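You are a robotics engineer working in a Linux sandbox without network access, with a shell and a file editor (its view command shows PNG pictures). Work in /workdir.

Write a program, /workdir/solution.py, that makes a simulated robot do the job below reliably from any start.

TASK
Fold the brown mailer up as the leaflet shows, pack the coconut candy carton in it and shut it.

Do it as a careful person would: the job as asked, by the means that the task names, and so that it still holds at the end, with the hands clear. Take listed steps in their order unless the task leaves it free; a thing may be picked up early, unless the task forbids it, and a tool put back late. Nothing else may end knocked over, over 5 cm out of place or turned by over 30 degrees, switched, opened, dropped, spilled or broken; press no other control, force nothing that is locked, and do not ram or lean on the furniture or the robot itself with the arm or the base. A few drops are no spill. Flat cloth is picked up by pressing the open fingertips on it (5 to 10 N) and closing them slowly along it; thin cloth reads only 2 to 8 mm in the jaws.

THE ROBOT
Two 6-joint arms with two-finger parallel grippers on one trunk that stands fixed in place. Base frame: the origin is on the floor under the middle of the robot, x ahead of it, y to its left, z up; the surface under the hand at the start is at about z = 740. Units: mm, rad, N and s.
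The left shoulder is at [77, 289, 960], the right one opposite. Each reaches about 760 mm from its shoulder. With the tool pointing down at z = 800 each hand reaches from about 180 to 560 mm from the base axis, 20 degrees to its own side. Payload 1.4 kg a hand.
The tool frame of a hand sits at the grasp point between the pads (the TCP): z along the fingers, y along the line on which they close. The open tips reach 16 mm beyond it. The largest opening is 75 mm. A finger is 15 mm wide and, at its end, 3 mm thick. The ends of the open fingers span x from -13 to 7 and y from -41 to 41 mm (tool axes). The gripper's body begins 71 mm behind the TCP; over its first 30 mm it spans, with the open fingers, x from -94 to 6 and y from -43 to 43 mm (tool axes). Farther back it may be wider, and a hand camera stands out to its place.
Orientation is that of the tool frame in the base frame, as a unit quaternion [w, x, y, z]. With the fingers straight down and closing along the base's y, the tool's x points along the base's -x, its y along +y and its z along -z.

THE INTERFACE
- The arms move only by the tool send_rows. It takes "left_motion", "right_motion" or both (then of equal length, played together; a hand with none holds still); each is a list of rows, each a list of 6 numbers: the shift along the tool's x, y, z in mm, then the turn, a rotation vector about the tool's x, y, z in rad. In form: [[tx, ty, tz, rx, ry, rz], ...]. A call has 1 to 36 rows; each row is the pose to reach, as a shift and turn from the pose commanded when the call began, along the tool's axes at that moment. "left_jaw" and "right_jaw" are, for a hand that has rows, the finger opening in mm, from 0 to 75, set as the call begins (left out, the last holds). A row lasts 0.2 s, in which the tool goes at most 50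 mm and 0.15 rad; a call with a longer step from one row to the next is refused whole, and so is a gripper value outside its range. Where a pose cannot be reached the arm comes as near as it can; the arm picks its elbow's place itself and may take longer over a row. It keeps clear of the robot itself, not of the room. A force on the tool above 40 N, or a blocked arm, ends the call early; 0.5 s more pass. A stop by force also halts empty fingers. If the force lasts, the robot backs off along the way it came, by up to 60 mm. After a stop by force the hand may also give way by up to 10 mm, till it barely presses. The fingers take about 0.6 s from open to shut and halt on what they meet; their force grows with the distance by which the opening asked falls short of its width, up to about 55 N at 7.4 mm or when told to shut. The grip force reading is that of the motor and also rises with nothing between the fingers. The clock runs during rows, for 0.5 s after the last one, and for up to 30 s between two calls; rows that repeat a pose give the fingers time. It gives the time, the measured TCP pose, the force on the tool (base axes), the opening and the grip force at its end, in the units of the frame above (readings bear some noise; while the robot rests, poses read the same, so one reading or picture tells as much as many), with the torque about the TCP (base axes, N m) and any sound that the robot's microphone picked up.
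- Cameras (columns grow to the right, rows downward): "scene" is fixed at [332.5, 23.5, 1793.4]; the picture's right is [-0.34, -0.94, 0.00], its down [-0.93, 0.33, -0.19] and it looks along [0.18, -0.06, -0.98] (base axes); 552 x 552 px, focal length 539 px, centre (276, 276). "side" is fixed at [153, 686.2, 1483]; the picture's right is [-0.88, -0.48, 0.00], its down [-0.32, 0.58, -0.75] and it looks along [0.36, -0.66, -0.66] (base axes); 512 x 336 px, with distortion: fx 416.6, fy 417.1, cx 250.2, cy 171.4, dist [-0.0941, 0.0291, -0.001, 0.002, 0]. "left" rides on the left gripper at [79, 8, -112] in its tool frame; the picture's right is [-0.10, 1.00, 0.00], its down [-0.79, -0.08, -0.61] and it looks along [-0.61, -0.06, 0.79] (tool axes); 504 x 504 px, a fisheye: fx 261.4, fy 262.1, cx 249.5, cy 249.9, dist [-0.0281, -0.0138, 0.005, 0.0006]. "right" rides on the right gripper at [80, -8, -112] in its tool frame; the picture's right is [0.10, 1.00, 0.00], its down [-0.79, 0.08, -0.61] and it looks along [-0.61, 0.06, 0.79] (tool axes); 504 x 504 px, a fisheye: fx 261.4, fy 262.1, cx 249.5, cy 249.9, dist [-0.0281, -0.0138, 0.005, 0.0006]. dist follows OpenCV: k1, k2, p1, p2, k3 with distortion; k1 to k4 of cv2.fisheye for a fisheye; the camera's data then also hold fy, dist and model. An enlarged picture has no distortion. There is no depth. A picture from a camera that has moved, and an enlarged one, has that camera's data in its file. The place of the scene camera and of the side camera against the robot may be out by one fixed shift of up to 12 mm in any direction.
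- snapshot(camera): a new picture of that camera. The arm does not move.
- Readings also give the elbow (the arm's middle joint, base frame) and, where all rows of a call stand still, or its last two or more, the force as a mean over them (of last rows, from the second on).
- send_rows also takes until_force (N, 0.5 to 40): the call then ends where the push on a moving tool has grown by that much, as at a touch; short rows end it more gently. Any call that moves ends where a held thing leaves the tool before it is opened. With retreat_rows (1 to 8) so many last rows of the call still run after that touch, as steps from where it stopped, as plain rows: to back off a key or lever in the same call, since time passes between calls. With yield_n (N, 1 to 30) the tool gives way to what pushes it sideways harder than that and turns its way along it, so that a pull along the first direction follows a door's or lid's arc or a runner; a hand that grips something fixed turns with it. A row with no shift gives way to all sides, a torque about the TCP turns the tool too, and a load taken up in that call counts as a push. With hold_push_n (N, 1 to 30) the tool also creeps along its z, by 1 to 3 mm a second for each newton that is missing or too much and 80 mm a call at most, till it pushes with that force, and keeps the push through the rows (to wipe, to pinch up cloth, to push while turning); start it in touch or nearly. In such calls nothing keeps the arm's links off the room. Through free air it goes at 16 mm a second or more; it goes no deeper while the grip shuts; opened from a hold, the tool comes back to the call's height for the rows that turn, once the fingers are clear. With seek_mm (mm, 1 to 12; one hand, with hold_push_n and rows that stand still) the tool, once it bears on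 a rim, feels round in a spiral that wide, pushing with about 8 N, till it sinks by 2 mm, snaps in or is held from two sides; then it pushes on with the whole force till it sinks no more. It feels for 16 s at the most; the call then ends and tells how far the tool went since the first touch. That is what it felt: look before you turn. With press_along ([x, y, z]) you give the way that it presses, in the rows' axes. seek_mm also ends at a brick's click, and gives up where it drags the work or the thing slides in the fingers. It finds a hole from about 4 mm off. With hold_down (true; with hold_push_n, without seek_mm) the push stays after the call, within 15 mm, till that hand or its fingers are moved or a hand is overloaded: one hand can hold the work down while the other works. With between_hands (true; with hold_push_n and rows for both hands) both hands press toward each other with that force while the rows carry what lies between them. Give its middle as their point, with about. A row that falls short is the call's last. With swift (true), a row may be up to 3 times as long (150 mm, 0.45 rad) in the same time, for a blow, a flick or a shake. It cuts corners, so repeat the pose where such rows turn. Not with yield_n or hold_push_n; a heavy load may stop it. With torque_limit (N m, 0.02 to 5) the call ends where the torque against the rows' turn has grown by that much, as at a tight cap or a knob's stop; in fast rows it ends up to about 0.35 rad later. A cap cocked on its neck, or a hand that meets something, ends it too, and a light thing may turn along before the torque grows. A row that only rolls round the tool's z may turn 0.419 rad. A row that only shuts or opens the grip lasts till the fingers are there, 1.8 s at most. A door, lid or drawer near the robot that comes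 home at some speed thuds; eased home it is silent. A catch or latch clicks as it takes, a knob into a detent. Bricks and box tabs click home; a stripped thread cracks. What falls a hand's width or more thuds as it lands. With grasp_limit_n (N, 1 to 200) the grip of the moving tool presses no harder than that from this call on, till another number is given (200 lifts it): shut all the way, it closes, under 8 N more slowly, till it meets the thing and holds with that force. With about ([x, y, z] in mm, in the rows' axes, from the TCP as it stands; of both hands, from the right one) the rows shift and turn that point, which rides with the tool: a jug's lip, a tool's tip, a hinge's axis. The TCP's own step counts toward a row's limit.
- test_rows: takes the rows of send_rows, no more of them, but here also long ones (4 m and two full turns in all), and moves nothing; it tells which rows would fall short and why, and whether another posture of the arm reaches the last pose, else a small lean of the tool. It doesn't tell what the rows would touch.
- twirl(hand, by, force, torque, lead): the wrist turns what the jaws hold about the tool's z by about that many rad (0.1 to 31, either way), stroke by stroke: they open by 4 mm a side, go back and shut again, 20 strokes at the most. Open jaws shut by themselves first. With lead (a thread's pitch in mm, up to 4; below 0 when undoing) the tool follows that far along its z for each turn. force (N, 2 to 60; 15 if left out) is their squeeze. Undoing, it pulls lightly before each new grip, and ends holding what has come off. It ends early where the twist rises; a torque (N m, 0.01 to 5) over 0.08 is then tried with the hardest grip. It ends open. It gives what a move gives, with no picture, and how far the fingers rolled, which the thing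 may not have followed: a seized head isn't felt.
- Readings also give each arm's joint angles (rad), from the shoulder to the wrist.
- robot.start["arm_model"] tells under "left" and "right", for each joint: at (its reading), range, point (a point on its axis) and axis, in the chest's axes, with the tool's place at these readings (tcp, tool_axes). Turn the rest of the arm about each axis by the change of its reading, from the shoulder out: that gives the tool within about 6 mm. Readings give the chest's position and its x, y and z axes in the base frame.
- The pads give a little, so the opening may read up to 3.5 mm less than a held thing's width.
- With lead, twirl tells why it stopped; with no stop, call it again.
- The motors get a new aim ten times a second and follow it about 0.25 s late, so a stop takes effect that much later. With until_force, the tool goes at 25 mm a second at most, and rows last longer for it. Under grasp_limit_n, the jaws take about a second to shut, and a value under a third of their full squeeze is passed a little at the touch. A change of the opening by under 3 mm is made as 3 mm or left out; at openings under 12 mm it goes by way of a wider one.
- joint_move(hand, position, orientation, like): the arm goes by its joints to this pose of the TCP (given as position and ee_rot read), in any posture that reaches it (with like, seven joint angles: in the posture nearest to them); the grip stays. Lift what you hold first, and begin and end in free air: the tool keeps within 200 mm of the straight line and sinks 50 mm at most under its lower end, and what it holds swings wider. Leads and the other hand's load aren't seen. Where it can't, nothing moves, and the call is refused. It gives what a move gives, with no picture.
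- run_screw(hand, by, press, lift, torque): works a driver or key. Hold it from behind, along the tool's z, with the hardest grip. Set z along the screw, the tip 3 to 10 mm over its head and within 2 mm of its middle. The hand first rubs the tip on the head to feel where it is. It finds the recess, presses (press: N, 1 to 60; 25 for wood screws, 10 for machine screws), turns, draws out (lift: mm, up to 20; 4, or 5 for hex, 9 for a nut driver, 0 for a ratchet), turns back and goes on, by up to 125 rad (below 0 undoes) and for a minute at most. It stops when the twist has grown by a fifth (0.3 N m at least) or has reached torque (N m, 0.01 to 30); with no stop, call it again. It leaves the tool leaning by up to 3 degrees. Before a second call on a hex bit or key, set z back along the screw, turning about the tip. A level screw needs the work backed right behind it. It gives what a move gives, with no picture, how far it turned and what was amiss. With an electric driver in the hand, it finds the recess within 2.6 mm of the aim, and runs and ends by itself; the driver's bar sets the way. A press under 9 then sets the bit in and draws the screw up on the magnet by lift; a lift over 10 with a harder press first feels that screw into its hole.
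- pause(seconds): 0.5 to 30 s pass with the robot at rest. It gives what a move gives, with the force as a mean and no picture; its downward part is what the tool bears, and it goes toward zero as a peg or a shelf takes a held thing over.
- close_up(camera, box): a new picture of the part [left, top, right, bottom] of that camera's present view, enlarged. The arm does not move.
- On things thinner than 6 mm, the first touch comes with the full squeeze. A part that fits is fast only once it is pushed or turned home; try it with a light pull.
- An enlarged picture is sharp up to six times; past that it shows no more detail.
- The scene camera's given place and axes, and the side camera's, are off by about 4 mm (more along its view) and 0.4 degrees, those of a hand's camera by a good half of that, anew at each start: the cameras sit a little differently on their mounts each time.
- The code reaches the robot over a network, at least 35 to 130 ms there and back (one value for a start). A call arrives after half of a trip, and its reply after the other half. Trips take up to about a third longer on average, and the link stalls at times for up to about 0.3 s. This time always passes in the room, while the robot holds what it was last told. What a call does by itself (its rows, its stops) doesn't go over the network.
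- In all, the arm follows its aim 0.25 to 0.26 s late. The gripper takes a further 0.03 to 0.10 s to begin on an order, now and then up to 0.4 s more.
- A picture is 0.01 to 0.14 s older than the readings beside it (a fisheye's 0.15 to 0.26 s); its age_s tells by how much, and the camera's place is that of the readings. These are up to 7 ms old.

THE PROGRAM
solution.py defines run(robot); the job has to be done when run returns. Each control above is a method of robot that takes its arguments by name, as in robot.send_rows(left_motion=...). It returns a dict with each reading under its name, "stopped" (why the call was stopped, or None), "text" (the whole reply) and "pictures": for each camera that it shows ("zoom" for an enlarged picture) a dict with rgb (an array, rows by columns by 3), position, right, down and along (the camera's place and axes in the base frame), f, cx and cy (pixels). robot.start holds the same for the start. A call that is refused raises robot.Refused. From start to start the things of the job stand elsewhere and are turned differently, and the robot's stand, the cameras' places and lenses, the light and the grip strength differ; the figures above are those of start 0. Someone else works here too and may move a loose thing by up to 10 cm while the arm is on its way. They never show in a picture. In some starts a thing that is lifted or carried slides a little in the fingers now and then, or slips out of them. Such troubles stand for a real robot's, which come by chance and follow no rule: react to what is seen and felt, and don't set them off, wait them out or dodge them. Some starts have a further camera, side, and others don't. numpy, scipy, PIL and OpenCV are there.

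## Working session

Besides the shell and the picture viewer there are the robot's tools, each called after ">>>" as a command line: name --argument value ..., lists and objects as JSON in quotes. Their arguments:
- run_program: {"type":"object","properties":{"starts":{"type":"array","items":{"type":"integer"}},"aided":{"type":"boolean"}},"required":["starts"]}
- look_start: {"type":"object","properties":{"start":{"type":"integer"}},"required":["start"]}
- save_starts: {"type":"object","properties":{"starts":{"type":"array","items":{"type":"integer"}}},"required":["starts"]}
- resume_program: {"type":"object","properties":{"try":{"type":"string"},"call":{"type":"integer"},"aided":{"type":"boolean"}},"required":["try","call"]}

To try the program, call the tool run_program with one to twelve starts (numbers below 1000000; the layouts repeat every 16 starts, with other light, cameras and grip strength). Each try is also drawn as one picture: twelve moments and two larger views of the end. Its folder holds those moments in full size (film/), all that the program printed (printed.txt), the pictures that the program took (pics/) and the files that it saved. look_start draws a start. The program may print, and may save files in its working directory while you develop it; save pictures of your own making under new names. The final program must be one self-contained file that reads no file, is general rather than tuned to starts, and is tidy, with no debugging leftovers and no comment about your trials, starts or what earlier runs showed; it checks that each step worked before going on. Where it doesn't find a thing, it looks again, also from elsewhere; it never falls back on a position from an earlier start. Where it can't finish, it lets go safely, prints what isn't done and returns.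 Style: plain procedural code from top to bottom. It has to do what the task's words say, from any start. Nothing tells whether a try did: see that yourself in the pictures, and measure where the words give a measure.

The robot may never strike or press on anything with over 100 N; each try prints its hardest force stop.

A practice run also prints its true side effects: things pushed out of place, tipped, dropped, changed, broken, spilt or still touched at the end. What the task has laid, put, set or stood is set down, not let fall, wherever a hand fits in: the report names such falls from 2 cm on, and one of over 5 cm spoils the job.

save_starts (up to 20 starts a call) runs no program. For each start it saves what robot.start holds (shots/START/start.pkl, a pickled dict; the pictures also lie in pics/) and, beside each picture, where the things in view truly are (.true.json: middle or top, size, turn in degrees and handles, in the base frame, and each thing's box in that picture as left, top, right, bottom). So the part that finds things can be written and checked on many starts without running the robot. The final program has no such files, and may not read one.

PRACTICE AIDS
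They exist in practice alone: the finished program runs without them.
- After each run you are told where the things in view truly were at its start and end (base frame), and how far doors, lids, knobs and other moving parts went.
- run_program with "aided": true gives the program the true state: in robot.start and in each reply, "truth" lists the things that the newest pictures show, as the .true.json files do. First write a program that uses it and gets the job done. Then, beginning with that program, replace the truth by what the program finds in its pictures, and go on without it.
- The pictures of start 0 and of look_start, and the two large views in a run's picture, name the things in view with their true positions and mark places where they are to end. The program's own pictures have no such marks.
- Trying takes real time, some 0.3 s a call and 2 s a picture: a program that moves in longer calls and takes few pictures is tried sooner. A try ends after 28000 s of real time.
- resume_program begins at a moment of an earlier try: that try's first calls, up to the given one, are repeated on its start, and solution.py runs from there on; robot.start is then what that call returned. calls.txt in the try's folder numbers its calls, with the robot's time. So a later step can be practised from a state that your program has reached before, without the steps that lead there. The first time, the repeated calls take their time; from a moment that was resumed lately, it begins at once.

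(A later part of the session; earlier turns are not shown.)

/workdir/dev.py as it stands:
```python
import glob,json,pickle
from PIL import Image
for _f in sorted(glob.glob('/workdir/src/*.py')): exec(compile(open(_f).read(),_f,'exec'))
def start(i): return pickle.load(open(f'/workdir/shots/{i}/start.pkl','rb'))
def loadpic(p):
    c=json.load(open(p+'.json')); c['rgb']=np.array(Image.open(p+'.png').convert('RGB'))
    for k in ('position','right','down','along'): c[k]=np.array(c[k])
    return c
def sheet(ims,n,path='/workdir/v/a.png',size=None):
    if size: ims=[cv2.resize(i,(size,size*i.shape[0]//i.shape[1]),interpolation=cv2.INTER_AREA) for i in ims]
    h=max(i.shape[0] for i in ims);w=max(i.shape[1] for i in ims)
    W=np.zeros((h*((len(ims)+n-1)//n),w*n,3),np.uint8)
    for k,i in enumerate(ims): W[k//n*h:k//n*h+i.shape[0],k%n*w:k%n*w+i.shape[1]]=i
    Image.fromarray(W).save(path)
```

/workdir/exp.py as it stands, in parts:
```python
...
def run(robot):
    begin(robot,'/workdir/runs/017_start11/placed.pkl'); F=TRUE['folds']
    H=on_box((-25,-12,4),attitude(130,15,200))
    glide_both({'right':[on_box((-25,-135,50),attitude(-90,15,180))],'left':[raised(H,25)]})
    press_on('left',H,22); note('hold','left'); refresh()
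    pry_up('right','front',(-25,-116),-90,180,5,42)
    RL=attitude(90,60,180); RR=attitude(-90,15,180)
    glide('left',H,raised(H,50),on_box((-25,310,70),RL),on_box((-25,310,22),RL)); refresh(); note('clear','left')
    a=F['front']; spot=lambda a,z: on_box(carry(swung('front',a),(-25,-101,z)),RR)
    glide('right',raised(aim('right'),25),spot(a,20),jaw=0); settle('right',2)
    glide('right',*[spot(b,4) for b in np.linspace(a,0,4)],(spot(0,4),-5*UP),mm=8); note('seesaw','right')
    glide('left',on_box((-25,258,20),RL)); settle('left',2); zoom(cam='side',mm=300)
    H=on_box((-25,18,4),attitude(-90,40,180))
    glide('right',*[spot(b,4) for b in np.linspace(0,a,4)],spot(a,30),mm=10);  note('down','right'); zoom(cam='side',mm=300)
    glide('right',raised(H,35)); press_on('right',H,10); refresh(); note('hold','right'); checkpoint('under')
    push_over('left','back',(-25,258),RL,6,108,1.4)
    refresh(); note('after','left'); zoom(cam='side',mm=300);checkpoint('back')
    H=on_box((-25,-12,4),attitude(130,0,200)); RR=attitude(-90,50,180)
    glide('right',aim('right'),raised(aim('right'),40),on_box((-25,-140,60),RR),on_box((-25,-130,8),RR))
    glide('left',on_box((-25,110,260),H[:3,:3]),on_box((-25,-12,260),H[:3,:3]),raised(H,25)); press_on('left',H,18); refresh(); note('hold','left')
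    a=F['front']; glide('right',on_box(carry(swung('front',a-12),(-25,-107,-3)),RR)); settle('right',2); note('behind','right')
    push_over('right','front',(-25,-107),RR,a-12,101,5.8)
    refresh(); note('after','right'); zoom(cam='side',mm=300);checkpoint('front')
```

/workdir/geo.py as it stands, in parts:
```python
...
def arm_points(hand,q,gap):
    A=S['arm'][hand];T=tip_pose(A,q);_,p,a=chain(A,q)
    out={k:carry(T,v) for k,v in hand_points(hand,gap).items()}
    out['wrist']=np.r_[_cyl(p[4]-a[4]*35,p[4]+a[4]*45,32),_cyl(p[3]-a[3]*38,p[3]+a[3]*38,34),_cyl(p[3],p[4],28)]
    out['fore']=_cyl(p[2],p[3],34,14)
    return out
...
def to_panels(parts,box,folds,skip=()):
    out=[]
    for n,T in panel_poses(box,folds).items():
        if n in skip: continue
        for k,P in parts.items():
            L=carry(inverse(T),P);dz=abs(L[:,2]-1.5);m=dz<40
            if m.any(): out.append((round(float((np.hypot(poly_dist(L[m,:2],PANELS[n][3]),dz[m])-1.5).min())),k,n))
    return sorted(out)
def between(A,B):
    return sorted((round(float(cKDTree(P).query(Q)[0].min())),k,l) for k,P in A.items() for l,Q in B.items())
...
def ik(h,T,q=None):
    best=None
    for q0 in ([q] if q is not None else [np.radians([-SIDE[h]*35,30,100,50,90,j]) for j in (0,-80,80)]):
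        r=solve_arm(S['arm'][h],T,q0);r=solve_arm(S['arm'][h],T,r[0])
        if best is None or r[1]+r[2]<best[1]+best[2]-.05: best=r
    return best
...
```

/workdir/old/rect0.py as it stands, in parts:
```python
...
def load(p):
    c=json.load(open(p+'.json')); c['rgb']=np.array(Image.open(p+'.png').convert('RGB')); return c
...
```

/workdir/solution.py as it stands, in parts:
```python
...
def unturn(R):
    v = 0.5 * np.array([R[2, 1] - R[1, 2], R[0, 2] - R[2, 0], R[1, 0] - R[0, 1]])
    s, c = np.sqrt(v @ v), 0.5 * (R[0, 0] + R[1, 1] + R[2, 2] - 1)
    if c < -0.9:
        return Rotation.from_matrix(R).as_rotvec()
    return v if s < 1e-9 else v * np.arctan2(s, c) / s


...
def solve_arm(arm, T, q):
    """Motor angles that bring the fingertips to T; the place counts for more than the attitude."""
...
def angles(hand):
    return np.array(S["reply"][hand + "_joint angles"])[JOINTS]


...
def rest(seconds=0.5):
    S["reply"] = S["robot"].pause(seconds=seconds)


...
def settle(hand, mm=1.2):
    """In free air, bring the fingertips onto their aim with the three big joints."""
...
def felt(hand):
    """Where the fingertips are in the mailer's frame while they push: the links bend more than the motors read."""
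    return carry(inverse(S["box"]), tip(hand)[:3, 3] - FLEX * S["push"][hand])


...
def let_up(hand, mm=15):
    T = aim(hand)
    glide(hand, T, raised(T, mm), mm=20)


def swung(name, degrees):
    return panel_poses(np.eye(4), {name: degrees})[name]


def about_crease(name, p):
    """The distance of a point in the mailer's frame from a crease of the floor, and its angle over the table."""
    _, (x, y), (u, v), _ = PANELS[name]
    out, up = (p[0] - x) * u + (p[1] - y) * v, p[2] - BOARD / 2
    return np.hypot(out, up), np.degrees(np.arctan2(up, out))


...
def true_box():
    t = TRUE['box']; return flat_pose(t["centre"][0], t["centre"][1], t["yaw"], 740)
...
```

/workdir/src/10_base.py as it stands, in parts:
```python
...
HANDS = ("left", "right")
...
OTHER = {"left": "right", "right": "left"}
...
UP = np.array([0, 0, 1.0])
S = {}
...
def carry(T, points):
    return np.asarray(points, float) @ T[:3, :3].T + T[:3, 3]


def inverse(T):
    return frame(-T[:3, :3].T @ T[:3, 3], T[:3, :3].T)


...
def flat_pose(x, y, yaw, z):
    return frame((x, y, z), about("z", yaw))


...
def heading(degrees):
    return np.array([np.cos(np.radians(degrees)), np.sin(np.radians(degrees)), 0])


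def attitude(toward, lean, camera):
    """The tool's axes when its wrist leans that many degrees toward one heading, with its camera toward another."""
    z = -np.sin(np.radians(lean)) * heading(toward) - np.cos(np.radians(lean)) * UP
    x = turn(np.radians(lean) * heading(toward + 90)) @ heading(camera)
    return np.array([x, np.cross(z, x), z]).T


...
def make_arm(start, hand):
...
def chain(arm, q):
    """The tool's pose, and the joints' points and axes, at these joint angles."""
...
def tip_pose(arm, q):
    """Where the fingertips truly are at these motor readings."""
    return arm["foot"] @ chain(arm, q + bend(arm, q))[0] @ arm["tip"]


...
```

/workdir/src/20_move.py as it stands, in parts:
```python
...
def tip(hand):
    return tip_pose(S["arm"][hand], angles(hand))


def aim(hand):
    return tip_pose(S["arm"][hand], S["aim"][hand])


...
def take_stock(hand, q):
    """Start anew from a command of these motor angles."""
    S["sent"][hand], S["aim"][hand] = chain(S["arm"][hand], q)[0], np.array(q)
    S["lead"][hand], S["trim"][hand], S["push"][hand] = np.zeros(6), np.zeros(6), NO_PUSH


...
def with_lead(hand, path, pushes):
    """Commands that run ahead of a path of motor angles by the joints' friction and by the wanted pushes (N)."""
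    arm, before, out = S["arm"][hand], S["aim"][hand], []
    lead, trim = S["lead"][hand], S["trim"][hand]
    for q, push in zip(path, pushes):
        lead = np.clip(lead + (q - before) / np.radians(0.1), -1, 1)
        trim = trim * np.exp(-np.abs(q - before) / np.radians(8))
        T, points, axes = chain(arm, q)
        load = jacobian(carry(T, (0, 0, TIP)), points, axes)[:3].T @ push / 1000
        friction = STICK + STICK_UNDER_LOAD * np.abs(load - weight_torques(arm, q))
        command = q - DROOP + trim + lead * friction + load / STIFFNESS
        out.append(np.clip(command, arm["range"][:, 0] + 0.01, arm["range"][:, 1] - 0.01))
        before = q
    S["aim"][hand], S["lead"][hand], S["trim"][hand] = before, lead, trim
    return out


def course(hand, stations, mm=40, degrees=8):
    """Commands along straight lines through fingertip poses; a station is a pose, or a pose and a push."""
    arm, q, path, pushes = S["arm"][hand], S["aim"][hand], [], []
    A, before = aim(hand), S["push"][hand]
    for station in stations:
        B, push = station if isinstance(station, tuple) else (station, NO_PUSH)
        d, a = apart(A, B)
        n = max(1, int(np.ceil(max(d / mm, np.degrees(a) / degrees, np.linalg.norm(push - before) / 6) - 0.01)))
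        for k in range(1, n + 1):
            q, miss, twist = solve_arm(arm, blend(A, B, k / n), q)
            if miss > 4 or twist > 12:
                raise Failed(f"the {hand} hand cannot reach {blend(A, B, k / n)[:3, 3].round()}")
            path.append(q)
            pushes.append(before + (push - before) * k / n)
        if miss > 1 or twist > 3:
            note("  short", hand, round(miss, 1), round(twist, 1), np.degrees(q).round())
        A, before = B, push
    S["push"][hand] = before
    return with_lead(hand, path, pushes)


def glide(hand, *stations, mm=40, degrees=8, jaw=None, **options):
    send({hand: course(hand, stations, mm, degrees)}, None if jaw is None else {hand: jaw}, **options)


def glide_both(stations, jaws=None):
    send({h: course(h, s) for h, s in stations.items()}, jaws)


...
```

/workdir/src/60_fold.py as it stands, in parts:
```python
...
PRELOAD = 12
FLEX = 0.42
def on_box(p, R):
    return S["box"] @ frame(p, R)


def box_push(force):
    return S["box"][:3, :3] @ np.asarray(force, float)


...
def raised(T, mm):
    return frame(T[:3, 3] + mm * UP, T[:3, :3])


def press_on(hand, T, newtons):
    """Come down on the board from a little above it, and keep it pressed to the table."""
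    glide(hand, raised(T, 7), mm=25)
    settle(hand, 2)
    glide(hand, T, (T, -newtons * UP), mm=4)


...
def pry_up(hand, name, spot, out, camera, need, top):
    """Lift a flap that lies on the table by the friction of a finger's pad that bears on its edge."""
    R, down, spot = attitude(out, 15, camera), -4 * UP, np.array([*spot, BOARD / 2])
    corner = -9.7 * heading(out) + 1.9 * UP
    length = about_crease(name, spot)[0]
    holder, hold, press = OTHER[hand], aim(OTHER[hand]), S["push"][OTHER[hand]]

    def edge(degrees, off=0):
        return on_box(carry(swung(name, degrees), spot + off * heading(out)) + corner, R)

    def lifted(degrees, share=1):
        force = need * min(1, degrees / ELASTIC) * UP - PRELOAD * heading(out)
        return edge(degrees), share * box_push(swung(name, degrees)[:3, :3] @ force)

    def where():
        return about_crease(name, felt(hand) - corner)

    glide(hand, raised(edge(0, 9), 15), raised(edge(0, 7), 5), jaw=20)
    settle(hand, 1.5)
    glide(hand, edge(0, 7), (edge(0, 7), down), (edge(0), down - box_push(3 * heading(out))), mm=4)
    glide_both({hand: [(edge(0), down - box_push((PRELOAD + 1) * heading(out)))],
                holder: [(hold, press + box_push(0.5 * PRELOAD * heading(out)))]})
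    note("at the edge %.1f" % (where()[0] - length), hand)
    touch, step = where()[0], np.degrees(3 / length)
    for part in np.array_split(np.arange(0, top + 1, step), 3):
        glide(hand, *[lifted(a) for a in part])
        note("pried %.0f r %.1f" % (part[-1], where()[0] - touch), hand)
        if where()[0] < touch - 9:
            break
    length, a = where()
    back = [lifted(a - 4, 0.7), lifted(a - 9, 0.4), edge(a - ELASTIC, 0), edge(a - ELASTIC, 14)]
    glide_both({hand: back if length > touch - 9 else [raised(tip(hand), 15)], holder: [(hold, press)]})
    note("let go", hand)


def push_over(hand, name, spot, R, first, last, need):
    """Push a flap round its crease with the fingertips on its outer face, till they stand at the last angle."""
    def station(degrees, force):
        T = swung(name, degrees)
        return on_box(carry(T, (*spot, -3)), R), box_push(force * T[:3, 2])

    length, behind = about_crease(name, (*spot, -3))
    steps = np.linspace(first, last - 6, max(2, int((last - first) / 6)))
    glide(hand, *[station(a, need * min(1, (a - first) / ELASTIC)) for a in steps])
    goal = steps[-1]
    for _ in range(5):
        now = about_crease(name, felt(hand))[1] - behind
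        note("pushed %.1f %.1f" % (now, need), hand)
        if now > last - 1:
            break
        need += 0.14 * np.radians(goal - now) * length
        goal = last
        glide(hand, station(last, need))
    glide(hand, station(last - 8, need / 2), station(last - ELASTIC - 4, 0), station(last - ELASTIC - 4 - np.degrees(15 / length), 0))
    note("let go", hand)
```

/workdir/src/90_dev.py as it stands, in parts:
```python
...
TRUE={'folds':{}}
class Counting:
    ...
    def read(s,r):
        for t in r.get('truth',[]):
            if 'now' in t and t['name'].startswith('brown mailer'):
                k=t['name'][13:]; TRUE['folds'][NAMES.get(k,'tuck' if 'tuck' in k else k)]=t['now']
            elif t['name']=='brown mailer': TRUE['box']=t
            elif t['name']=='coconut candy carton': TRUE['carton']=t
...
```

```bash
cd /workdir; grep -h "arm would meet" -r runs/022_start11/printed.txt | cut -c1-300; cat > dry.py <<'E'
"""dry run of exp.py: checks reach, arm-arm distance (commanded and aimed) and hand-panel distance. usage: dry.py [x y yaw]"""
import sys,types,geo,dev,numpy as np
G=dev.__dict__; S=dev.S; exec(open('/workdir/exp.py').read(),G)
F=dev.TRUE['folds']; GAP={'left':0,'right':0}; CMD={}; PATH={}; MOVING=[]; LOG=[]
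class Fake:
    n=0
    def __init__(s,st): s.start=st
    def __getattr__(s,k): return lambda **a: S['reply']
def begin(robot,state=None):
    d,t,n,st=dev.pickle.load(open(state,'rb')); S.update(d); dev.TRUE['box']=t['box']; F.update({k:0 for k in dev.PANELS}); F.update(t['folds']); S['robot']=Fake(st); S['reply']=dict(S['reply'])
    if len(sys.argv)>3: S['box']=dev.flat_pose(*map(float,sys.argv[1:4]),740)
    for h in dev.HANDS: CMD[h]=S['aim'][h]; GAP[h]=S['reply'][h+'_finger_gap']
_wl=G['with_lead']
def with_lead(h,path,pushes): PATH[h]=path; return _wl(h,path,pushes)
def send(commands,jaws=None,**o):
    GAP.update(jaws or {}); n=max(len(c) for c in commands.values()); worst={}
    for i in sorted(set(list(range(0,n,2))+[n-1])):
        real={h:geo.arm_points(h,PATH[h][min(i,len(PATH[h])-1)] if h in commands else S['aim'][h],GAP[h]) for h in dev.HANDS}
        for h in commands: CMD[h]=commands[h][min(i,len(commands[h])-1)]
        cmd={h:geo.arm_points(h,CMD[h],GAP[h]) for h in dev.HANDS}
        c=[('cmd',geo.between(cmd['left'],cmd['right'])[0],35),('arms',geo.between(real['left'],real['right'])[0],20)]
        for h in commands:
            r=geo.to_panels({k:v for k,v in real[h].items() if k!='finger'},S['box'],F)
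            if r: c.append((h,r[0],8))
            r=geo.to_panels({'finger':real[h]['finger']},S['box'],F)
            if r and '-f' in sys.argv: c.append((h+'f',r[0],3))
            c.append((h+' table',min((round(float(P[:,2].min()-740)),k) for k,P in real[h].items() if k!='finger'),12))
            q=np.degrees(PATH[h][min(i,len(PATH[h])-1)]); rg=np.degrees(S['arm'][h]['range']); m=np.minimum(q-rg[:,0],rg[:,1]-q); m[2]=q[2]-17
            c.append((h+' joint',(round(float(m.min())),'J%d'%(m.argmin()+1)),6))
        for k,v,lim in c:
            if v[0]<lim and (k not in worst or v<worst[k]): worst[k]=v
    S['rows']=S.get('rows',0)+n*.2+.7
    if worst:
        f=sys._getframe(1); names=[]
        while f and f.f_code.co_name!='<module>': names.append('%s:%d'%(f.f_code.co_name,f.f_lineno)); f=f.f_back
        print('   !',names[-1],names[-2] if len(names)>2 else '',worst)
    for h in commands: S['reply'][h+'_joint angles']=np.insert(S['aim'][h],2,0); S['reply'][h+'_finger_gap']=GAP[h]
def jump(h,q): dev.take_stock(h,q); CMD[h]=q; S['reply'][h+'_joint angles']=np.insert(q,2,0)
def folded(fn,i):
    def f(*a,**k):
        r=fn(*a,**k); F[a[1]]=a[i]-13; return r
    return f
def note(tag,*r):
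    if tag.startswith('  short'): print(tag,*r)
G.update(begin=begin,with_lead=with_lead,send=send,jump=jump,refresh=lambda *a:None,zoom=lambda *a,**k:None,checkpoint=lambda n:print('==',n,round(S.get('rows',0))),note=note,FLEX=0,DRY=True)
G['pry_up']=folded(G['pry_up'],6); G['push_over']=folded(G['push_over'],5)
G['run'](None)
E
time python dry.py
```

```text
<run_path>.Failed: a move ended early: , approached as far as the arm can: row 5 (row 5: the arm would meet the other arm; short by 4.0 mm and 0.0 rad)
   ! run:8 f:41 {'cmd': (13, 'wrist', 'body')}
   ! run:8 f:41 {'cmd': (2, 'wrist', 'finger')}
   ! run:8 f:41 {'cmd': (1, 'wrist', 'finger')}
   ! run:8 f:41 {'cmd': (0, 'wrist', 'finger')}
   ! run:8 f:41 {'cmd': (32, 'wrist', 'body')}
== under 30
== back 36Traceback (most recent call last):
  File "/workdir/dry.py", line 47, in <module>
    G['run'](None)
    ~~~~~~~~^^^^^^
  File "<string>", line 22, in run
  File "/workdir/src/20_move.py", line 114, in glide
    send({hand: course(hand, stations, mm, degrees)}, None if jaw is None else {hand: jaw}, **options)
                ~~~~~~^^^^^^^^^^^^^^^^^^^^^^^^^^^^^
  File "/workdir/src/20_move.py", line 103, in course
    raise Failed(f"the {hand} hand cannot reach {blend(A, B, k / n)[:3, 3].round()}")
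dev.Failed: the left hand cannot reach [415. 110. 992.]

real	0m5.610s
user	0m5.612s
sys	0m0.096s
```

```bash
cd /workdir; cat > /tmp/t.py <<'E'
import sys; sys.path.insert(0,'/workdir')
from geo import *
d,t,n,st=pickle.load(open('runs/017_start11/placed.pkl','rb')); S.update(d)
def cmd(h,T,push):
    q=ik(h,T)[0]; S['aim'][h]=q; c=with_lead(h,[q],[np.array(push,float)])[0]
    P=inverse(S['box'])@tip_pose(S['arm'][h],c); print(h,np.degrees(q),np.degrees(c-q),P[:3,3],P[:3,2]*10, carry(inverse(S['box']),chain(S['arm'][h],c)[1][3:5])[:].ravel()); return c
a=cmd('left',on_box((-25,-12,4),attitude(130,15,200)),(0,-6,-22))
b=cmd('right',on_box((-25,-106,4),attitude(-90,15,180)),(0,12,3))
print(between(arm_points('left',a,0),arm_points('right',b,20))[:4])
for az,l,y in((130,30,-12),(100,30,-12),(100,35,-25),(110,40,-25)):
  for p in((0,-6,-22),(0,-8,-18)):
    a=cmd('left',on_box((-25,y,4),attitude(az,l,190)),p);print(between(arm_points('left',a,0),arm_points('right',b,20))[:2])
E
python /tmp/t.py
```

```text
left [35.2 46.7 90.9 26.2 85.3 58.9] [ 2.   6.   2.7  2.   0.7 -1. ] [-75.4  10.8 -50.5] [  0.2  -0.8 -10. ] [-48.6  44.7 209.6 -11.5  16.7 139.7]
right [20.6 46.9 92.1 35.5 75.8 21.1] [ 3.7 -3.4 -2.8 -4.5 -9.5  4. ] [ -8.3 -36.6  51.9] [ 0.7  4.7 -8.8] [   4.6 -130.1  289.    57.9 -106.   228.8]
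[(3, 'wrist', 'body'), (7, 'wrist', 'finger'), (19, 'body', 'finger'), (39, 'body', 'body')]
left [ 34.2  39.9 109.6  -0.2  81.4  49.7] [ 2.   6.1  2.9  9.5  1.2 -2.2] [-103.7   33.4  -59.8] [ 0.8 -2.  -9.8] [-93.3  86.  197.5 -49.5  54.  133.4]
[(37, 'wrist', 'body'), (44, 'wrist', 'finger')]
left [ 34.2  39.9 109.6  -0.2  81.4  49.7] [ 2.5  4.4  1.7  5.4 -1.3 -1.2] [-83.7   3.2 -40.6] [ 1.5 -3.  -9.4] [-91.7  80.4 210.6 -42.3  43.5 153.6]
[(22, 'body', 'finger'), (30, 'wrist', 'body')]
left [29.  47.  97.4 13.9 66.3 46.4] [ 2.   5.9  2.6  4.   6.2 -2.6] [-76.   23.3 -59. ] [-0.4 -3.1 -9.5] [-40.9  92.8 188.    2.6  66.8 121.1]
[(47, 'body', 'finger'), (51, 'wrist', 'body')]
left [29.  47.  97.4 13.9 66.3 46.4] [ 2.5  4.3  1.5  1.7  3.2 -1.5] [-62.3  -0.6 -39.6] [-0.  -3.9 -9.2] [-39.2  87.2 202.2   8.9  57.7 140. ]
[(24, 'body', 'finger'), (40, 'wrist', 'body')]
left [29.1 47.5 99.7  7.3 62.7 48.1] [ 2.   6.1  2.7  5.9  7.2 -3.1] [-81.3  16.4 -65.1] [-0.4 -3.6 -9.3] [-48.7  96.4 177.9  -3.5  69.1 112.6]
[(49, 'body', 'finger'), (55, 'wrist', 'body')]
left [29.1 47.5 99.7  7.3 62.7 48.1] [ 2.5  4.4  1.6  3.2  4.3 -2. ] [-66.3  -8.2 -44.8] [ 0.  -4.4 -9. ] [-46.6  90.6 191.7   3.5  59.7 131.8]
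[(25, 'body', 'finger'), (42, 'wrist', 'body')]
left [ 29.6  44.1 110.3  -8.6  64.6  50.3] [ 2.   6.1  2.8 10.7  6.1 -3.6] [-98.9  24.9 -70.5] [ 0.2 -3.8 -9.2] [-81.1 112.5 171.8 -32.5  82.7 110.2]
[(65, 'body', 'finger'), (68, 'wrist', 'body')]
left [ 29.6  44.1 110.3  -8.6  64.6  50.3] [ 2.5  4.5  1.8  6.9  3.4 -2.4] [-80.4  -1.1 -50.1] [ 0.7 -4.7 -8.8] [-78.6 106.8 183.9 -24.7  73.  129.1]
[(38, 'body', 'finger'), (57, 'wrist', 'body')]
```

```bash
cd /workdir; python - <<'E'
s=open('src/20_move.py').read()
s=s.replace('''def course(hand, stations, mm=40, degrees=8):
    """Commands along straight lines through fingertip poses; a station is a pose, or a pose and a push."""''','''def course(hand, stations, mm=40, degrees=8):
    """Motor angles and pushes along straight lines through fingertip poses; a station is a pose, or a pose and a push."""''')
s=s.replace('''    S["push"][hand] = before
    return with_lead(hand, path, pushes)
''','''    return path, pushes
''')
s=s.replace('''    S["aim"][hand], S["lead"][hand], S["trim"][hand] = before, lead, trim
''','''    S["aim"][hand], S["lead"][hand], S["trim"][hand], S["push"][hand] = before, lead, trim, pushes[-1]
''')
s=s.replace("send({hand: course(hand, stations, mm, degrees)}","send({hand: with_lead(hand, *course(hand, stations, mm, degrees))}")
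s=s.replace('''    send({h: course(h, s) for h, s in stations.items()}, jaws)
''','''    courses = {h: course(h, s) for h, s in stations.items()}
    send({h: with_lead(h, *c) for h, c in courses.items()}, jaws)


def work(hand, *stations, mm=40):
    """Move one hand while the other, which holds the work down, answers its level pushes."""
    path, pushes = course(hand, stations, mm)
    holder = OTHER[hand]
    answers = [S["push"][holder] * UP - 0.6 * push * (1, 1, 0) for push in pushes]
    send({hand: with_lead(hand, path, pushes), holder: with_lead(holder, [S["aim"][holder]] * len(path), answers)})
''')
open('src/20_move.py','w').write(s)
s=open('src/60_fold.py').read()
s=s.replace('''    holder, hold, press = OTHER[hand], aim(OTHER[hand]), S["push"][OTHER[hand]]
''','')
s=s.replace('''    glide(hand, edge(0, 7), (edge(0, 7), down), (edge(0), down - box_push(3 * heading(out))), mm=4)
    glide_both({hand: [(edge(0), down - box_push((PRELOAD + 1) * heading(out)))],
                holder: [(hold, press + box_push(0.5 * PRELOAD * heading(out)))]})
''','''    work(hand, edge(0, 7), (edge(0, 7), down), *[(edge(0), down - box_push(n * heading(out))) for n in (3, PRELOAD + 1)], mm=4)
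''')
s=s.replace("glide(hand, *[lifted(a) for a in part])","work(hand, *[lifted(a) for a in part])")
s=s.replace("glide_both({hand: back if length > touch - 9 else [raised(tip(hand), 15)], holder: [(hold, press)]})","work(hand, *(back if length > touch - 9 else [raised(tip(hand), 15)]))")
a=s.index('def push_over'); s=s[:a]+s[a:].replace('glide(hand','work(hand')
open('src/60_fold.py','w').write(s)
s=open('exp.py').read()
s=s.replace("H=on_box((-25,-12,4),attitude(130,15,200))","H=on_box((-25,-15,4),attitude(105,35,190))").replace("press_on('left',H,22)","press_on('left',H,20)")
s=s.replace("glide('left',on_box((-25,110,260),H[:3,:3]),on_box((-25,-12,260),H[:3,:3]),raised(H,25))","RL=attitude(130,20,200); glide('left',on_box((-120,130,185),RL),on_box((-120,-12,185),RL),raised(H,130),raised(H,25))")
open('exp.py','w').write(s)
E
python dry.py
```

```text
== under 29
== back 35
   ! run:22  {'left': (-1, 'body', 'lid')}
   ! run:22 press_on:33 {'left': (-1, 'body', 'lid')}
   ! run:22 press_on:35 {'left': (-1, 'body', 'lid')}
   ! run:24 f:41 {'left': (-1, 'body', 'lid'), 'cmd': (1, 'wrist', 'finger')}
   ! run:24 f:41 {'cmd': (1, 'body', 'finger'), 'arms': (16, 'body', 'finger'), 'left': (-1, 'body', 'lid')}
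   ! run:24 f:41 {'cmd': (14, 'body', 'finger'), 'left': (-1, 'body', 'lid')}
== front 51
```

```bash
cd /workdir; python - <<'E'
s=open('exp.py').read()
s=s.replace("H=on_box((-25,-12,4),attitude(130,0,200)); RR=attitude(-90,50,180)","F['back']=min(F['back'],88); H=on_box((-25,0,4),attitude(130,0,180)); RR=attitude(-90,62,180)").replace("press_on('left',H,18)","press_on('left',H,15)")
open('exp.py','w').write(s)
E
python dry.py; python dry.py 385 0 0;
```

```text
== under 29
== back 35
   ! run:21  {'right table': (5, 'body')}
   ! run:23  {'right table': (8, 'body')}
   ! run:24 f:41 {'right table': (8, 'body'), 'cmd': (1, 'body', 'finger')}
   ! run:24 f:41 {'cmd': (1, 'body', 'finger')}
   ! run:24 f:41 {'cmd': (15, 'body', 'finger')}
== front 51
== under 29
== back 35
   ! run:21  {'right table': (5, 'body')}
   ! run:23  {'right table': (8, 'body')}
   ! run:24 f:41 {'right table': (8, 'body'), 'cmd': (1, 'body', 'finger')}
   ! run:24 f:41 {'cmd': (1, 'body', 'finger')}
   ! run:24 f:41 {'cmd': (17, 'body', 'finger')}
== front 51
```

```bash
cd /workdir; cp exp.py exp_walls.py; cat > exp.py <<'E'
import re
def run(robot):
    begin(robot,'/workdir/runs/017_start11/placed.pkl'); out=[]
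    H=on_box((-25,0,4),attitude(130,0,180)); rng=np.random.default_rng(0)
    glide_both({'right':[on_box((-25,-200,120),attitude(-90,40,180))],'left':[raised(H,25)]})
    for phase in (0,1):
        if phase: press_on('left',H,20)
        ql=solve_arm(dict(S['arm']['left'],offset=np.zeros(6),sag=np.zeros(3),foot=np.eye(4),tip=np.eye(4)),S['sent']['left'],angles('left'))[0]
        for k in range(45 if phase==0 else 20):
            R=attitude(rng.uniform(-130,-70),rng.uniform(10,75),rng.uniform(120,240)); p=np.array([rng.uniform(-130,110),rng.uniform(-20,20),rng.uniform(0,150)])
            q=S['aim']['right']; rows=[]; qs=[]
            for y in np.r_[-190,np.linspace(-170,0,35)]:
                q=solve_arm(S['arm']['right'],on_box(p+(0,y,0),R),q)[0]; qs.append(q)
                T=inverse(S['sent']['right'])@chain(S['arm']['right'],q)[0]; rows.append([float(v) for v in np.r_[T[:3,3],unturn(T[:3,:3])]])
            t=robot.test_rows(right_motion=rows)['text']; out.append((phase,ql,angles('left'),qs,t))
            if k==0: print(t[:600])
    pickle.dump(out,open('probe.pkl','wb')); let_up('left')
E
cat src/*.py exp.py > solution.py
```

```text
(no output)
```

>>> resume_program --try "017_start11" --call 27 --aided true

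```text
start 11: the program ran to its end; ended at 62 s after 72 calls; force stops 0; side effects: none; picture: runs/023_start11/film.png
truly, at the start (base frame, mm): brown mailer middle [443.0, 19.0, 741.0], turned -85.0 degrees; coconut candy carton middle [644.0, -161.0, 756.0], turned 1.0 degrees; brown mailer inside top [447.0, 19.0, 743.0], turned -85.0 degrees; brown mailer right front ear middle [367.0, -105.0, 741.0], turned to -0.0 degrees (shut 90.0, open 0.0); brown mailer left front ear middle [346.0, 126.0, 741.0], turned to -0.0 degrees (shut 90.0, open 0.0); brown mailer right wall top middle [456.0, -136.0, 741.0], turned to 0.0 degrees (shut 90.0, open 0.0); brown mailer right inner wall middle [459.0, -167.0, 741.0], turned to 0.0 degrees (shut 90.0, open 0.0); brown mailer left outer wall middle [432.0, 141.0, 741.0], turned to -0.0 degrees (shut 90.0, open 0.0); brown mailer right outer wall middle [454.0, -103.0, 741.0], turned to -0.0 degrees (shut 90.0, open 0.0); brown mailer left wall top middle [429.0, 173.0, 741.0], turned to 0.0 degrees (shut 90.0, open 0.0); brown mailer left inner wall middle [426.0, 204.0, 741.0], turned to 0.0 degrees (shut 90.0, open 0.0); brown mailer front wall middle [355.0, 11.0, 741.0], turned to -0.0 degrees (shut 90.0, open 0.0); brown mailer left back ear middle [519.0, 142.0, 741.0], turned to 0.0 degrees (shut 90.0, open 0.0); brown mailer right back ear middle [539.0, -89.0, 741.0], turned to 0.0 degrees (shut 90.0, open 0.0); brown mailer back wall middle [530.0, 26.0, 741.0], turned to -0.0 degrees (shut 90.0, open 0.0); brown mailer left lid wing middle [608.0, 137.0, 741.0], turned to 0.0 degrees (shut 90.0, open 0.0)
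truly, at the end (base frame, mm): brown mailer middle [440.0, 4.0, 742.0], turned 0.0 degrees; coconut candy carton middle [644.0, -161.0, 756.0], turned 1.0 degrees; brown mailer inside top [440.0, 8.0, 743.0], turned 0.0 degrees; brown mailer back wall middle [440.0, 92.0, 742.0], turned to -0.0 degrees (shut 90.0, open 0.0); brown mailer front wall middle [439.0, -84.0, 742.0], turned to 0.0 degrees (shut 90.0, open 0.0); brown mailer left outer wall middle [317.0, 5.0, 741.0], turned to -0.3 degrees (shut 90.0, open 0.0); brown mailer left back ear middle [324.0, 91.0, 742.0], turned to 0.0 degrees (shut 90.0, open 0.0); brown mailer left front ear middle [323.0, -82.0, 742.0], turned to 0.0 degrees (shut 90.0, open 0.0); brown mailer left wall top middle [285.0, 5.0, 741.0], turned to -0.0 degrees (shut 90.0, open 0.0); brown mailer right outer wall middle [562.0, 3.0, 742.0], turned to 0.0 degrees (shut 90.0, open 0.0); brown mailer left inner wall middle [253.0, 5.0, 741.0], turned to -0.0 degrees (shut 90.0, open 0.0); brown mailer right back ear middle [556.0, 90.0, 742.0], turned to 0.1 degrees (shut 90.0, open 0.0); brown mailer right front ear middle [555.0, -84.0, 742.0], turned to 0.0 degrees (shut 90.0, open 0.0); brown mailer lid middle [441.0, 178.0, 742.0], turned to 0.0 degrees (shut 90.0, open 0.0); brown mailer right wall top middle [594.0, 3.0, 742.0], turned to -0.0 degrees (shut 90.0, open 0.0); brown mailer left lid wing middle [337.0, 180.0, 742.0], turned to 0.0 degrees (shut 90.0, open 0.0)
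truly, parts that move: brown mailer right front ear turns from 90 (shut) to 0 (open) degrees: -0 at the start, -0 to -0 on the way, 0 at the end; brown mailer left front ear turns from 90 (shut) to 0 (open) degrees: -0 at the start, -0 to -0 on the way, 0 at the end; brown mailer right wall top turns from 90 (shut) to 0 (open) degrees: 0 at the start, 0 to 0 on the way, -0 at the end; brown mailer right inner wall turns from 90 (shut) to 0 (open) degrees: 0 at the start, 0 to 0 on the way, -0 at the end; brown mailer left outer wall turns from 90 (shut) to 0 (open) degrees: -0 at the start, -0.3 to -0 on the way, -0.3 at the end; brown mailer right outer wall turns from 90 (shut) to 0 (open) degrees: -0 at the start, -0 to -0 on the way, 0 at the end; brown mailer left wall top turns from 90 (shut) to 0 (open) degrees: 0 at the start, 0 to 0 on the way, -0 at the end; brown mailer left inner wall turns from 90 (shut) to 0 (open) degrees: 0 at the start, 0 to 0 on the way, -0 at the end
every row is in reach
right hand would fall short: row 23, 24, 25, 26, 27, 28, 29, 30, 31, 32, 33, 34, 35, 36 (row 23: the arm would meet the other arm; short by 6.0 mm and 0.0 rad; no clear posture reaches the last pose from here)
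```

```bash
cd /workdir; cat > /tmp/t.py <<'E'
import sys,re; sys.path.insert(0,'/workdir')
from geo import *
d,t,n,st=pickle.load(open('runs/017_start11/placed.pkl','rb')); S.update(d)
for h in HANDS: S['arm'][h]=make_arm(st,h)
for ph,qc,qm,qs,t in pickle.load(open('runs/023_start11/probe.pkl','rb')):
    m=re.search(r'row (\d+): the arm would meet the other',t)
    i=int(m.group(1))-1 if m else 35
    if not m and 'every row' not in t: continue
    R=arm_points('right',qs[i],0); f=lambda L:' '.join('%d:%s-%s'%(a,b[:3],c[:3]) for a,b,c in L[:3])
    print(ph,'hit' if m else 'free',i,f(between(arm_points('left',qc,0),R)),'|',f(between(arm_points('left',qm,0),R)) if ph else '')
E
python /tmp/t.py
```

```text
0 free 35 1:cam-fin 30:cam-bod 34:wri-wri | 
0 free 35 16:bod-bod 21:fin-bod 40:fin-fin | 
0 hit 13 6:wri-wri 11:bod-bod 11:bod-fin | 
0 free 35 1:cam-fin 12:cam-bod 25:bod-bod | 
0 hit 22 5:wri-bod 22:wri-fin 39:bod-fin | 
0 free 35 1:bod-cam 1:bod-fin 1:fin-fin | 
0 free 35 1:bod-bod 1:bod-fin 1:fin-fin | 
0 hit 26 8:wri-bod 17:bod-fin 19:wri-fin | 
0 free 35 2:cam-bod 5:bod-bod 9:bod-fin | 
0 hit 27 1:bod-bod 8:wri-wri 9:wri-bod | 
0 hit 31 1:bod-fin 1:wri-bod 2:bod-bod | 
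0 free 35 1:cam-fin 44:cam-bod 45:bod-fin | 
0 free 35 1:bod-fin 3:wri-fin 9:wri-bod | 
0 hit 16 1:wri-bod 7:wri-fin 43:bod-fin | 
0 hit 31 3:wri-bod 17:bod-fin 18:wri-fin | 
0 free 35 5:bod-fin 8:wri-cam 14:wri-bod | 
0 free 35 0:bod-fin 1:bod-bod 2:fin-fin | 
0 free 35 1:bod-fin 2:wri-bod 18:wri-fin | 
0 free 35 12:cam-bod 31:cam-fin 47:bod-fin | 
0 hit 34 1:bod-bod 1:cam-bod 2:bod-fin | 
0 hit 28 0:bod-fin 1:bod-bod 5:wri-wri | 
0 hit 29 2:bod-fin 7:bod-bod 10:wri-wri | 
0 hit 35 0:bod-fin 1:bod-bod 1:fin-fin | 
0 hit 26 1:bod-bod 8:bod-fin 8:fin-bod | 
0 free 35 1:bod-fin 3:wri-bod 11:wri-fin | 
0 hit 33 0:bod-bod 1:bod-fin 1:wri-bod | 
0 hit 18 7:bod-fin 8:bod-bod 17:cam-bod | 
0 free 35 5:bod-fin 26:wri-fin 28:cam-fin | 
0 free 35 19:bod-cam 35:wri-cam 38:bod-fin | 
0 hit 33 4:wri-bod 17:wri-fin 30:bod-fin | 
0 hit 30 0:bod-bod 1:bod-cam 2:bod-fin | 
0 free 35 1:bod-fin 1:fin-fin 9:wri-bod | 
0 hit 14 0:wri-bod 3:wri-fin 11:bod-bod | 
0 free 35 1:bod-bod 1:fin-bod 5:fin-fin | 
0 free 35 1:cam-fin 16:bod-bod 21:cam-bod | 
0 free 35 1:bod-bod 1:bod-fin 2:cam-cam | 
0 hit 28 1:bod-bod 3:bod-fin 9:fin-fin | 
0 hit 11 2:bod-bod 5:wri-wri 13:bod-fin | 
0 hit 18 1:wri-bod 1:wri-fin 28:bod-bod | 
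0 hit 27 1:wri-fin 4:bod-fin 4:wri-bod | 
0 free 35 0:bod-fin 1:fin-fin 3:bod-bod | 
0 free 35 22:bod-fin 23:fin-fin 29:bod-bod | 
0 free 35 1:fin-fin 2:fin-bod 3:bod-bod | 
0 free 35 0:fin-fin 1:bod-bod 1:bod-fin | 
0 free 35 1:bod-bod 1:fin-bod 2:fin-fin | 
1 hit 22 6:wri-fin 30:bod-fin 69:wri-bod | 11:wri-fin 22:bod-fin 37:wri-bod
1 hit 32 8:wri-fin 30:wri-bod 59:bod-bod | 1:wri-bod 4:wri-fin 31:bod-fin
1 hit 24 1:wri-fin 41:bod-fin 42:wri-bod | 2:wri-bod 2:wri-fin 20:bod-fin
1 hit 29 10:bod-bod 10:wri-wri 12:wri-bod | 6:bod-fin 6:cam-bod 10:bod-bod
1 hit 26 16:wri-fin 35:wri-cam 44:wri-bod | 10:wri-fin 23:bod-fin 23:wri-bod
1 hit 23 2:wri-fin 36:bod-fin 58:wri-bod | 16:wri-fin 17:bod-fin 27:wri-bod
1 free 35 1:bod-fin 11:wri-fin 15:wri-bod | 1:bod-fin 2:fin-fin 19:wri-fin
1 hit 32 1:bod-bod 1:wri-fin 2:bod-fin | 1:bod-bod 1:bod-fin 11:cam-bod
1 free 35 1:bod-fin 1:fin-fin 2:wri-fin | 0:fin-fin 1:bod-bod 1:bod-fin
1 hit 27 3:wri-bod 4:wri-fin 13:bod-fin | 10:bod-fin 10:wri-bod 20:bod-bod
1 hit 32 3:wri-bod 6:for-bod 16:for-fin | 3:wri-bod 5:bod-bod 5:wri-wri
1 hit 35 1:wri-fin 2:bod-fin 16:wri-bod | 0:bod-fin 2:wri-bod 14:wri-fin
1 free 35 11:cam-fin 17:wri-bod 17:wri-fin | 13:bod-fin 16:bod-bod 16:cam-fin
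1 free 35 9:cam-fin 48:wri-fin 51:for-fin | 1:cam-fin 45:cam-bod 48:bod-bod
1 hit 22 1:wri-bod 20:wri-fin 52:bod-bod | 6:wri-bod 22:bod-bod 36:wri-wri
1 free 35 1:bod-fin 14:fin-fin 15:wri-bod | 1:bod-bod 18:bod-fin 19:fin-fin
1 hit 27 6:wri-bod 7:bod-bod 9:wri-wri | 2:cam-bod 3:cam-fin 6:bod-bod
1 hit 30 2:wri-fin 12:bod-fin 21:wri-bod | 5:wri-bod 10:bod-fin 21:wri-fin
1 free 35 5:bod-fin 10:cam-bod 15:cam-fin | 1:bod-bod 9:cam-cam 14:bod-fin
1 hit 28 1:wri-fin 3:bod-fin 11:wri-bod | 1:bod-fin 13:wri-bod 22:fin-fin
```

```bash
cd /workdir; cp exp_walls.py exp.py; python - <<'E'
s=open('dry.py').read()
s=s.replace("('cmd',geo.between(cmd['left'],cmd['right'])[0],35)","('cmd',[b for b in geo.between(cmd['left'],cmd['right']) if 'cam' not in b and ('finger' not in b or 'wrist' in b)][0],22)")
open('dry.py','w').write(s)
s=open('exp.py').read()
s=s.replace("RR=attitude(-90,62,180)","RR=attitude(-90,55,180)")
open('exp.py','w').write(s)
E
python dry.py; cat src/*.py exp.py > solution.py
```

```text
== under 29
== back 35
   ! run:24 f:41 {'cmd': (2, 'wrist', 'body')}
   ! run:24 f:41 {'cmd': (1, 'wrist', 'body')}
   ! run:24 f:41 {'cmd': (18, 'wrist', 'body')}
== front 51
```

>>> resume_program --try "017_start11" --call 27 --aided true

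```text
start 11: the program crashed; ended at 107 s after 51 calls; force stops 0; side effects: candy box is still touched; candy box front is still touched; picture: runs/024_start11/film.png
truly, at the start (base frame, mm): brown mailer middle [443.0, 19.0, 741.0], turned -85.0 degrees; coconut candy carton middle [644.0, -161.0, 756.0], turned 1.0 degrees; brown mailer inside top [447.0, 19.0, 743.0], turned -85.0 degrees; brown mailer right front ear middle [367.0, -105.0, 741.0], turned to -0.0 degrees (shut 90.0, open 0.0); brown mailer left front ear middle [346.0, 126.0, 741.0], turned to -0.0 degrees (shut 90.0, open 0.0); brown mailer right wall top middle [456.0, -136.0, 741.0], turned to 0.0 degrees (shut 90.0, open 0.0); brown mailer right inner wall middle [459.0, -167.0, 741.0], turned to 0.0 degrees (shut 90.0, open 0.0); brown mailer left outer wall middle [432.0, 141.0, 741.0], turned to -0.0 degrees (shut 90.0, open 0.0); brown mailer right outer wall middle [454.0, -103.0, 741.0], turned to -0.0 degrees (shut 90.0, open 0.0); brown mailer left wall top middle [429.0, 173.0, 741.0], turned to 0.0 degrees (shut 90.0, open 0.0); brown mailer left inner wall middle [426.0, 204.0, 741.0], turned to 0.0 degrees (shut 90.0, open 0.0); brown mailer front wall middle [355.0, 11.0, 741.0], turned to -0.0 degrees (shut 90.0, open 0.0); brown mailer left back ear middle [519.0, 142.0, 741.0], turned to 0.0 degrees (shut 90.0, open 0.0); brown mailer right back ear middle [539.0, -89.0, 741.0], turned to 0.0 degrees (shut 90.0, open 0.0); brown mailer back wall middle [530.0, 26.0, 741.0], turned to -0.0 degrees (shut 90.0, open 0.0); brown mailer left lid wing middle [608.0, 137.0, 741.0], turned to 0.0 degrees (shut 90.0, open 0.0)
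truly, at the end (base frame, mm): brown mailer middle [439.0, 19.0, 741.0], turned 0.0 degrees; coconut candy carton middle [644.0, -161.0, 756.0], turned 1.0 degrees; brown mailer inside top [439.0, 23.0, 743.0], turned 0.0 degrees; brown mailer front wall middle [439.0, -49.0, 769.0], turned to 71.2 degrees (shut 90.0, open 0.0); brown mailer back wall middle [439.0, 107.0, 742.0], turned to 0.0 degrees (shut 90.0, open 0.0); brown mailer left outer wall middle [317.0, 19.0, 741.0], turned to -0.1 degrees (shut 90.0, open 0.0); brown mailer left front ear middle [323.0, -49.0, 768.0], turned to 0.0 degrees (shut 90.0, open 0.0); brown mailer left back ear middle [323.0, 106.0, 742.0], turned to 0.1 degrees (shut 90.0, open 0.0); brown mailer left wall top middle [284.0, 19.0, 741.0], turned to -0.0 degrees (shut 90.0, open 0.0); brown mailer right front ear middle [555.0, -48.0, 768.0], turned to 0.0 degrees (shut 90.0, open 0.0); brown mailer right outer wall middle [562.0, 20.0, 742.0], turned to 0.0 degrees (shut 90.0, open 0.0); brown mailer left inner wall middle [253.0, 19.0, 741.0], turned to -0.0 degrees (shut 90.0, open 0.0); brown mailer right back ear middle [555.0, 106.0, 742.0], turned to 0.1 degrees (shut 90.0, open 0.0); brown mailer lid middle [439.0, 194.0, 741.0], turned to -0.0 degrees (shut 90.0, open 0.0); brown mailer right wall top middle [594.0, 20.0, 742.0], turned to -0.0 degrees (shut 90.0, open 0.0); brown mailer left lid wing middle [335.0, 195.0, 742.0], turned to 0.0 degrees (shut 90.0, open 0.0)
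truly, parts that move: brown mailer right front ear turns from 90 (shut) to 0 (open) degrees: -0 at the start, -0 to -0 on the way, 0 at the end; brown mailer left front ear turns from 90 (shut) to 0 (open) degrees: -0 at the start, -0 to -0 on the way, 0 at the end; brown mailer right wall top turns from 90 (shut) to 0 (open) degrees: 0 at the start, 0 to 0 on the way, -0 at the end; brown mailer right inner wall turns from 90 (shut) to 0 (open) degrees: 0 at the start, 0 to 0 on the way, -0 at the end; brown mailer left outer wall turns from 90 (shut) to 0 (open) degrees: -0 at the start, -0.3 to -0 on the way, -0.1 at the end; brown mailer right outer wall turns from 90 (shut) to 0 (open) degrees: -0 at the start, -0 to -0 on the way, 0 at the end; brown mailer left wall top turns from 90 (shut) to 0 (open) degrees: 0 at the start, 0 to 0 on the way, -0 at the end; brown mailer left inner wall turns from 90 (shut) to 0 (open) degrees: 0 at the start, 0 to 0 on the way, -0 at the end
hold l -31,-10,-3.8 F1,-2,17  440,4,741 0
at the edge -1.1 r -25,-100,3.0 F-4,-14,4  439,4,741 0
pried 12 r -1.3 r -23,-97,17.8 F-0,-12,-6 front=13 440,6,741 0
pried 27 r -0.7 r -25,-95,24.6 F-0,-12,-5 front=20 
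pried 42 r -3.8 r -23,-35,52.8 F-3,-0,-2 front=4 
let go r -22,-48,77.2 F0,1,-2  
clear l -27,310,20.7 F-4,-2,2  440,6,742 0
seesaw r -29,-103,1.6 F0,2,6 front=1 440,6,743 0 tilt 1
down r -25,-99,32.1 F-1,0,-3 front=3 440,6,742 0
hold r -26,16,-0.3 F2,-1,11  439,6,741 0
== under call 60 t 81
pushed 102.5 1.4 l -29,19,198.8 F1,1,2  
pushed 108.3 1.2 l -29,0,191.9 F1,1,2  
let go l -23,77,195.0 F-5,-1,-1  
after l -23,77,195.0 F-5,-1,-1  
== back call 65 t 87
hold l -27,2,-1.8 F-1,1,16  
behind r -19,-110,-1.4 F-6,-23,20  440,8,741 0
Traceback (most recent call last):
  File "solution.py", line 732, in run
    push_over('right','front',(-25,-107),RR,a-12,101,5.8)
    ~~~~~~~~~^^^^^^^^^^^^^^^^^^^^^^^^^^^^^^^^^^^^^^^^^^^^
  File "solution.py", line 645, in push_over
    work(hand, *[station(a, need * min(1, (a - first) / ELASTIC)) for a in steps])
    ~~~~^^^^^^^^^^^^^^^^^^^^^^^^^^^^^^^^^^^^^^^^^^^^^^^^^^^^^^^^^^^^^^^^^^^^^^^^^^
  File "solution.py", line 287, in work
    send({hand: with_lead(hand, path, pushes), holder: with_lead(holder, [S["aim"][holder]] * len(path), answers)})
    ~~~~^^^^^^^^^^^^^^^^^^^^^^^^^^^^^^^^^^^^^^^^^^^^^^^^^^^^^^^^^^^^^^^^^^^^^^^^^^^^^^^^^^^^^^^^^^^^^^^^^^^^^^^^^^^
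  File "solution.py", line 233, in send
    raise Failed("a move ended early: " + (S["reply"]["stopped"] or S["reply"]["text"].split("out of reach")[1][:150]))
<run_path>.Failed: a move ended early: , approached as far as the arm can: row 15 (row 15: the arm would meet the other arm; short by 4.0 mm and 0.0 rad)
left joints allow a turn about the
```

```bash
cd /workdir; cat > exp.py <<'E'
def refresh():
    S['robot'].snapshot(camera='scene'); S['box']=true_box()
def run(robot):
    begin(robot,'/workdir/runs/017_start11/placed.pkl'); F=TRUE['folds']
    H=on_box((-25,-5,4),attitude(105,38,190))
    glide_both({'right':[on_box((-25,-135,50),attitude(-90,15,180))],'left':[raised(H,25)]})
    press_on('left',H,23); note('hold','left')
    hand,name,out='right','front',-90
    def show(t,s=0):
        if s: rest(s)
        S['robot'].snapshot(camera='scene'); f=np.array(S['reply']['right_wrist_force']); a=np.radians(F['front'])
        print(' %s %.1f (%.1f) T%.0f R%.0f'%(t,F['front'],about_crease('front',felt('right'))[1],-f[1]*np.sin(a)-f[2]*np.cos(a),-f[1]*np.cos(a)+f[2]*np.sin(a)),end=';')
    for P,t,top in ((14,15,20),(9,40,40)):
        refresh(); print('\n--',P,t,top); gap=20
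        R=attitude(out,t,180); tr=np.radians(t); spot=np.array([-25,-116,1.5]); down=-4*UP; a0=F['front']
        fw=-np.cos(tr)*heading(out)+np.sin(tr)*UP
        corner=(gap/2*fw+(3*np.sin(tr)-1.5)*UP)
        edge=lambda a,o=0: on_box(carry(swung(name,a),spot+o*heading(out))+corner,R)
        lifted=lambda a,s=1:(edge(a),s*box_push(swung(name,a)[:3,:3]@(7*min(1,a/17)*UP-P*heading(out))))
        glide(hand,raised(edge(0,9),15),raised(edge(0,7),5),jaw=gap); settle(hand,1.5)
        work(hand,edge(0,7),(edge(0,7),down),(edge(0),down-box_push(3*heading(out))),(edge(0),down-box_push((P+1)*heading(out))),mm=4); show('edge')
        work(hand,*[lifted(a) for a in np.arange(0,top+1,2)]); show('up'); show('w',2); show('w',2)
        work(hand,lifted(top-5,.7),lifted(top-10,.4),edge(max(top-17,2)),edge(max(top-17,2),14)); show('off'); show('w',3)
    R=attitude(-90,50,180); st=lambda a,f: (on_box(carry(swung(name,a),(-25,-107,-3)),R),box_push(f*swung(name,a)[:3,2]))
    glide(hand,raised(aim(hand),10),jaw=0)
    for last,w in ((60,0),(60,5),(85,0),(100,0),(100,5),(108,2)):
        refresh(); a=max(F['front']-12,10); print('\n--',last,w)
        work(hand,st(a,0),*[st(b,7*min(1,(b-a)/25)) for b in np.linspace(a,last,7)]); show('up')
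        if w: show('w',w)
        work(hand,st(last-6,5.5)); show('back'); work(hand,st(last-12,3),st(last-20,0),st(last-35,0)); show('off'); show('w',3)
    note('end','right')
E
cat src/*.py exp.py > solution.py; python dry.py
```

```text
-- 14 15 20
 edge 0.0 (2.3) T3 R0; up 0.0 (25.9) T3 R0; w 0.0 (25.9) T3 R0; w 0.0 (25.9) T3 R0; off 0.0 (5.2) T3 R0; w 0.0 (5.2) T3 R0;
-- 9 40 40
 edge 0.0 (7.9) T3 R0; up 0.0 (50.4) T3 R0; w 0.0 (50.4) T3 R0; w 0.0 (50.4) T3 R0; off 0.0 (30.9) T3 R0; w 0.0 (30.9) T3 R0;
-- 60 0
 up 0.0 (54.6) T3 R0; back 0.0 (48.6) T3 R0; off 0.0 (19.6) T3 R0; w 0.0 (19.6) T3 R0;
-- 60 5
 up 0.0 (54.6) T3 R0; w 0.0 (54.6) T3 R0; back 0.0 (48.6) T3 R0; off 0.0 (19.6) T3 R0; w 0.0 (19.6) T3 R0;
-- 85 0
 up 0.0 (79.6) T3 R0; back 0.0 (73.6) T3 R0; off 0.0 (44.6) T3 R0; w 0.0 (44.6) T3 R0;
-- 100 0
 up 0.0 (94.6) T3 R0; back 0.0 (88.6) T3 R0; off 0.0 (59.6) T3 R0; w 0.0 (59.6) T3 R0;
-- 100 5
 up 0.0 (94.6) T3 R0; w 0.0 (94.6) T3 R0; back 0.0 (88.6) T3 R0; off 0.0 (59.6) T3 R0; w 0.0 (59.6) T3 R0;
-- 108 2
 up 0.0 (102.6) T3 R0; w 0.0 (102.6) T3 R0; back 0.0 (96.6) T3 R0; off 0.0 (67.6) T3 R0; w 0.0 (67.6) T3 R0;
```

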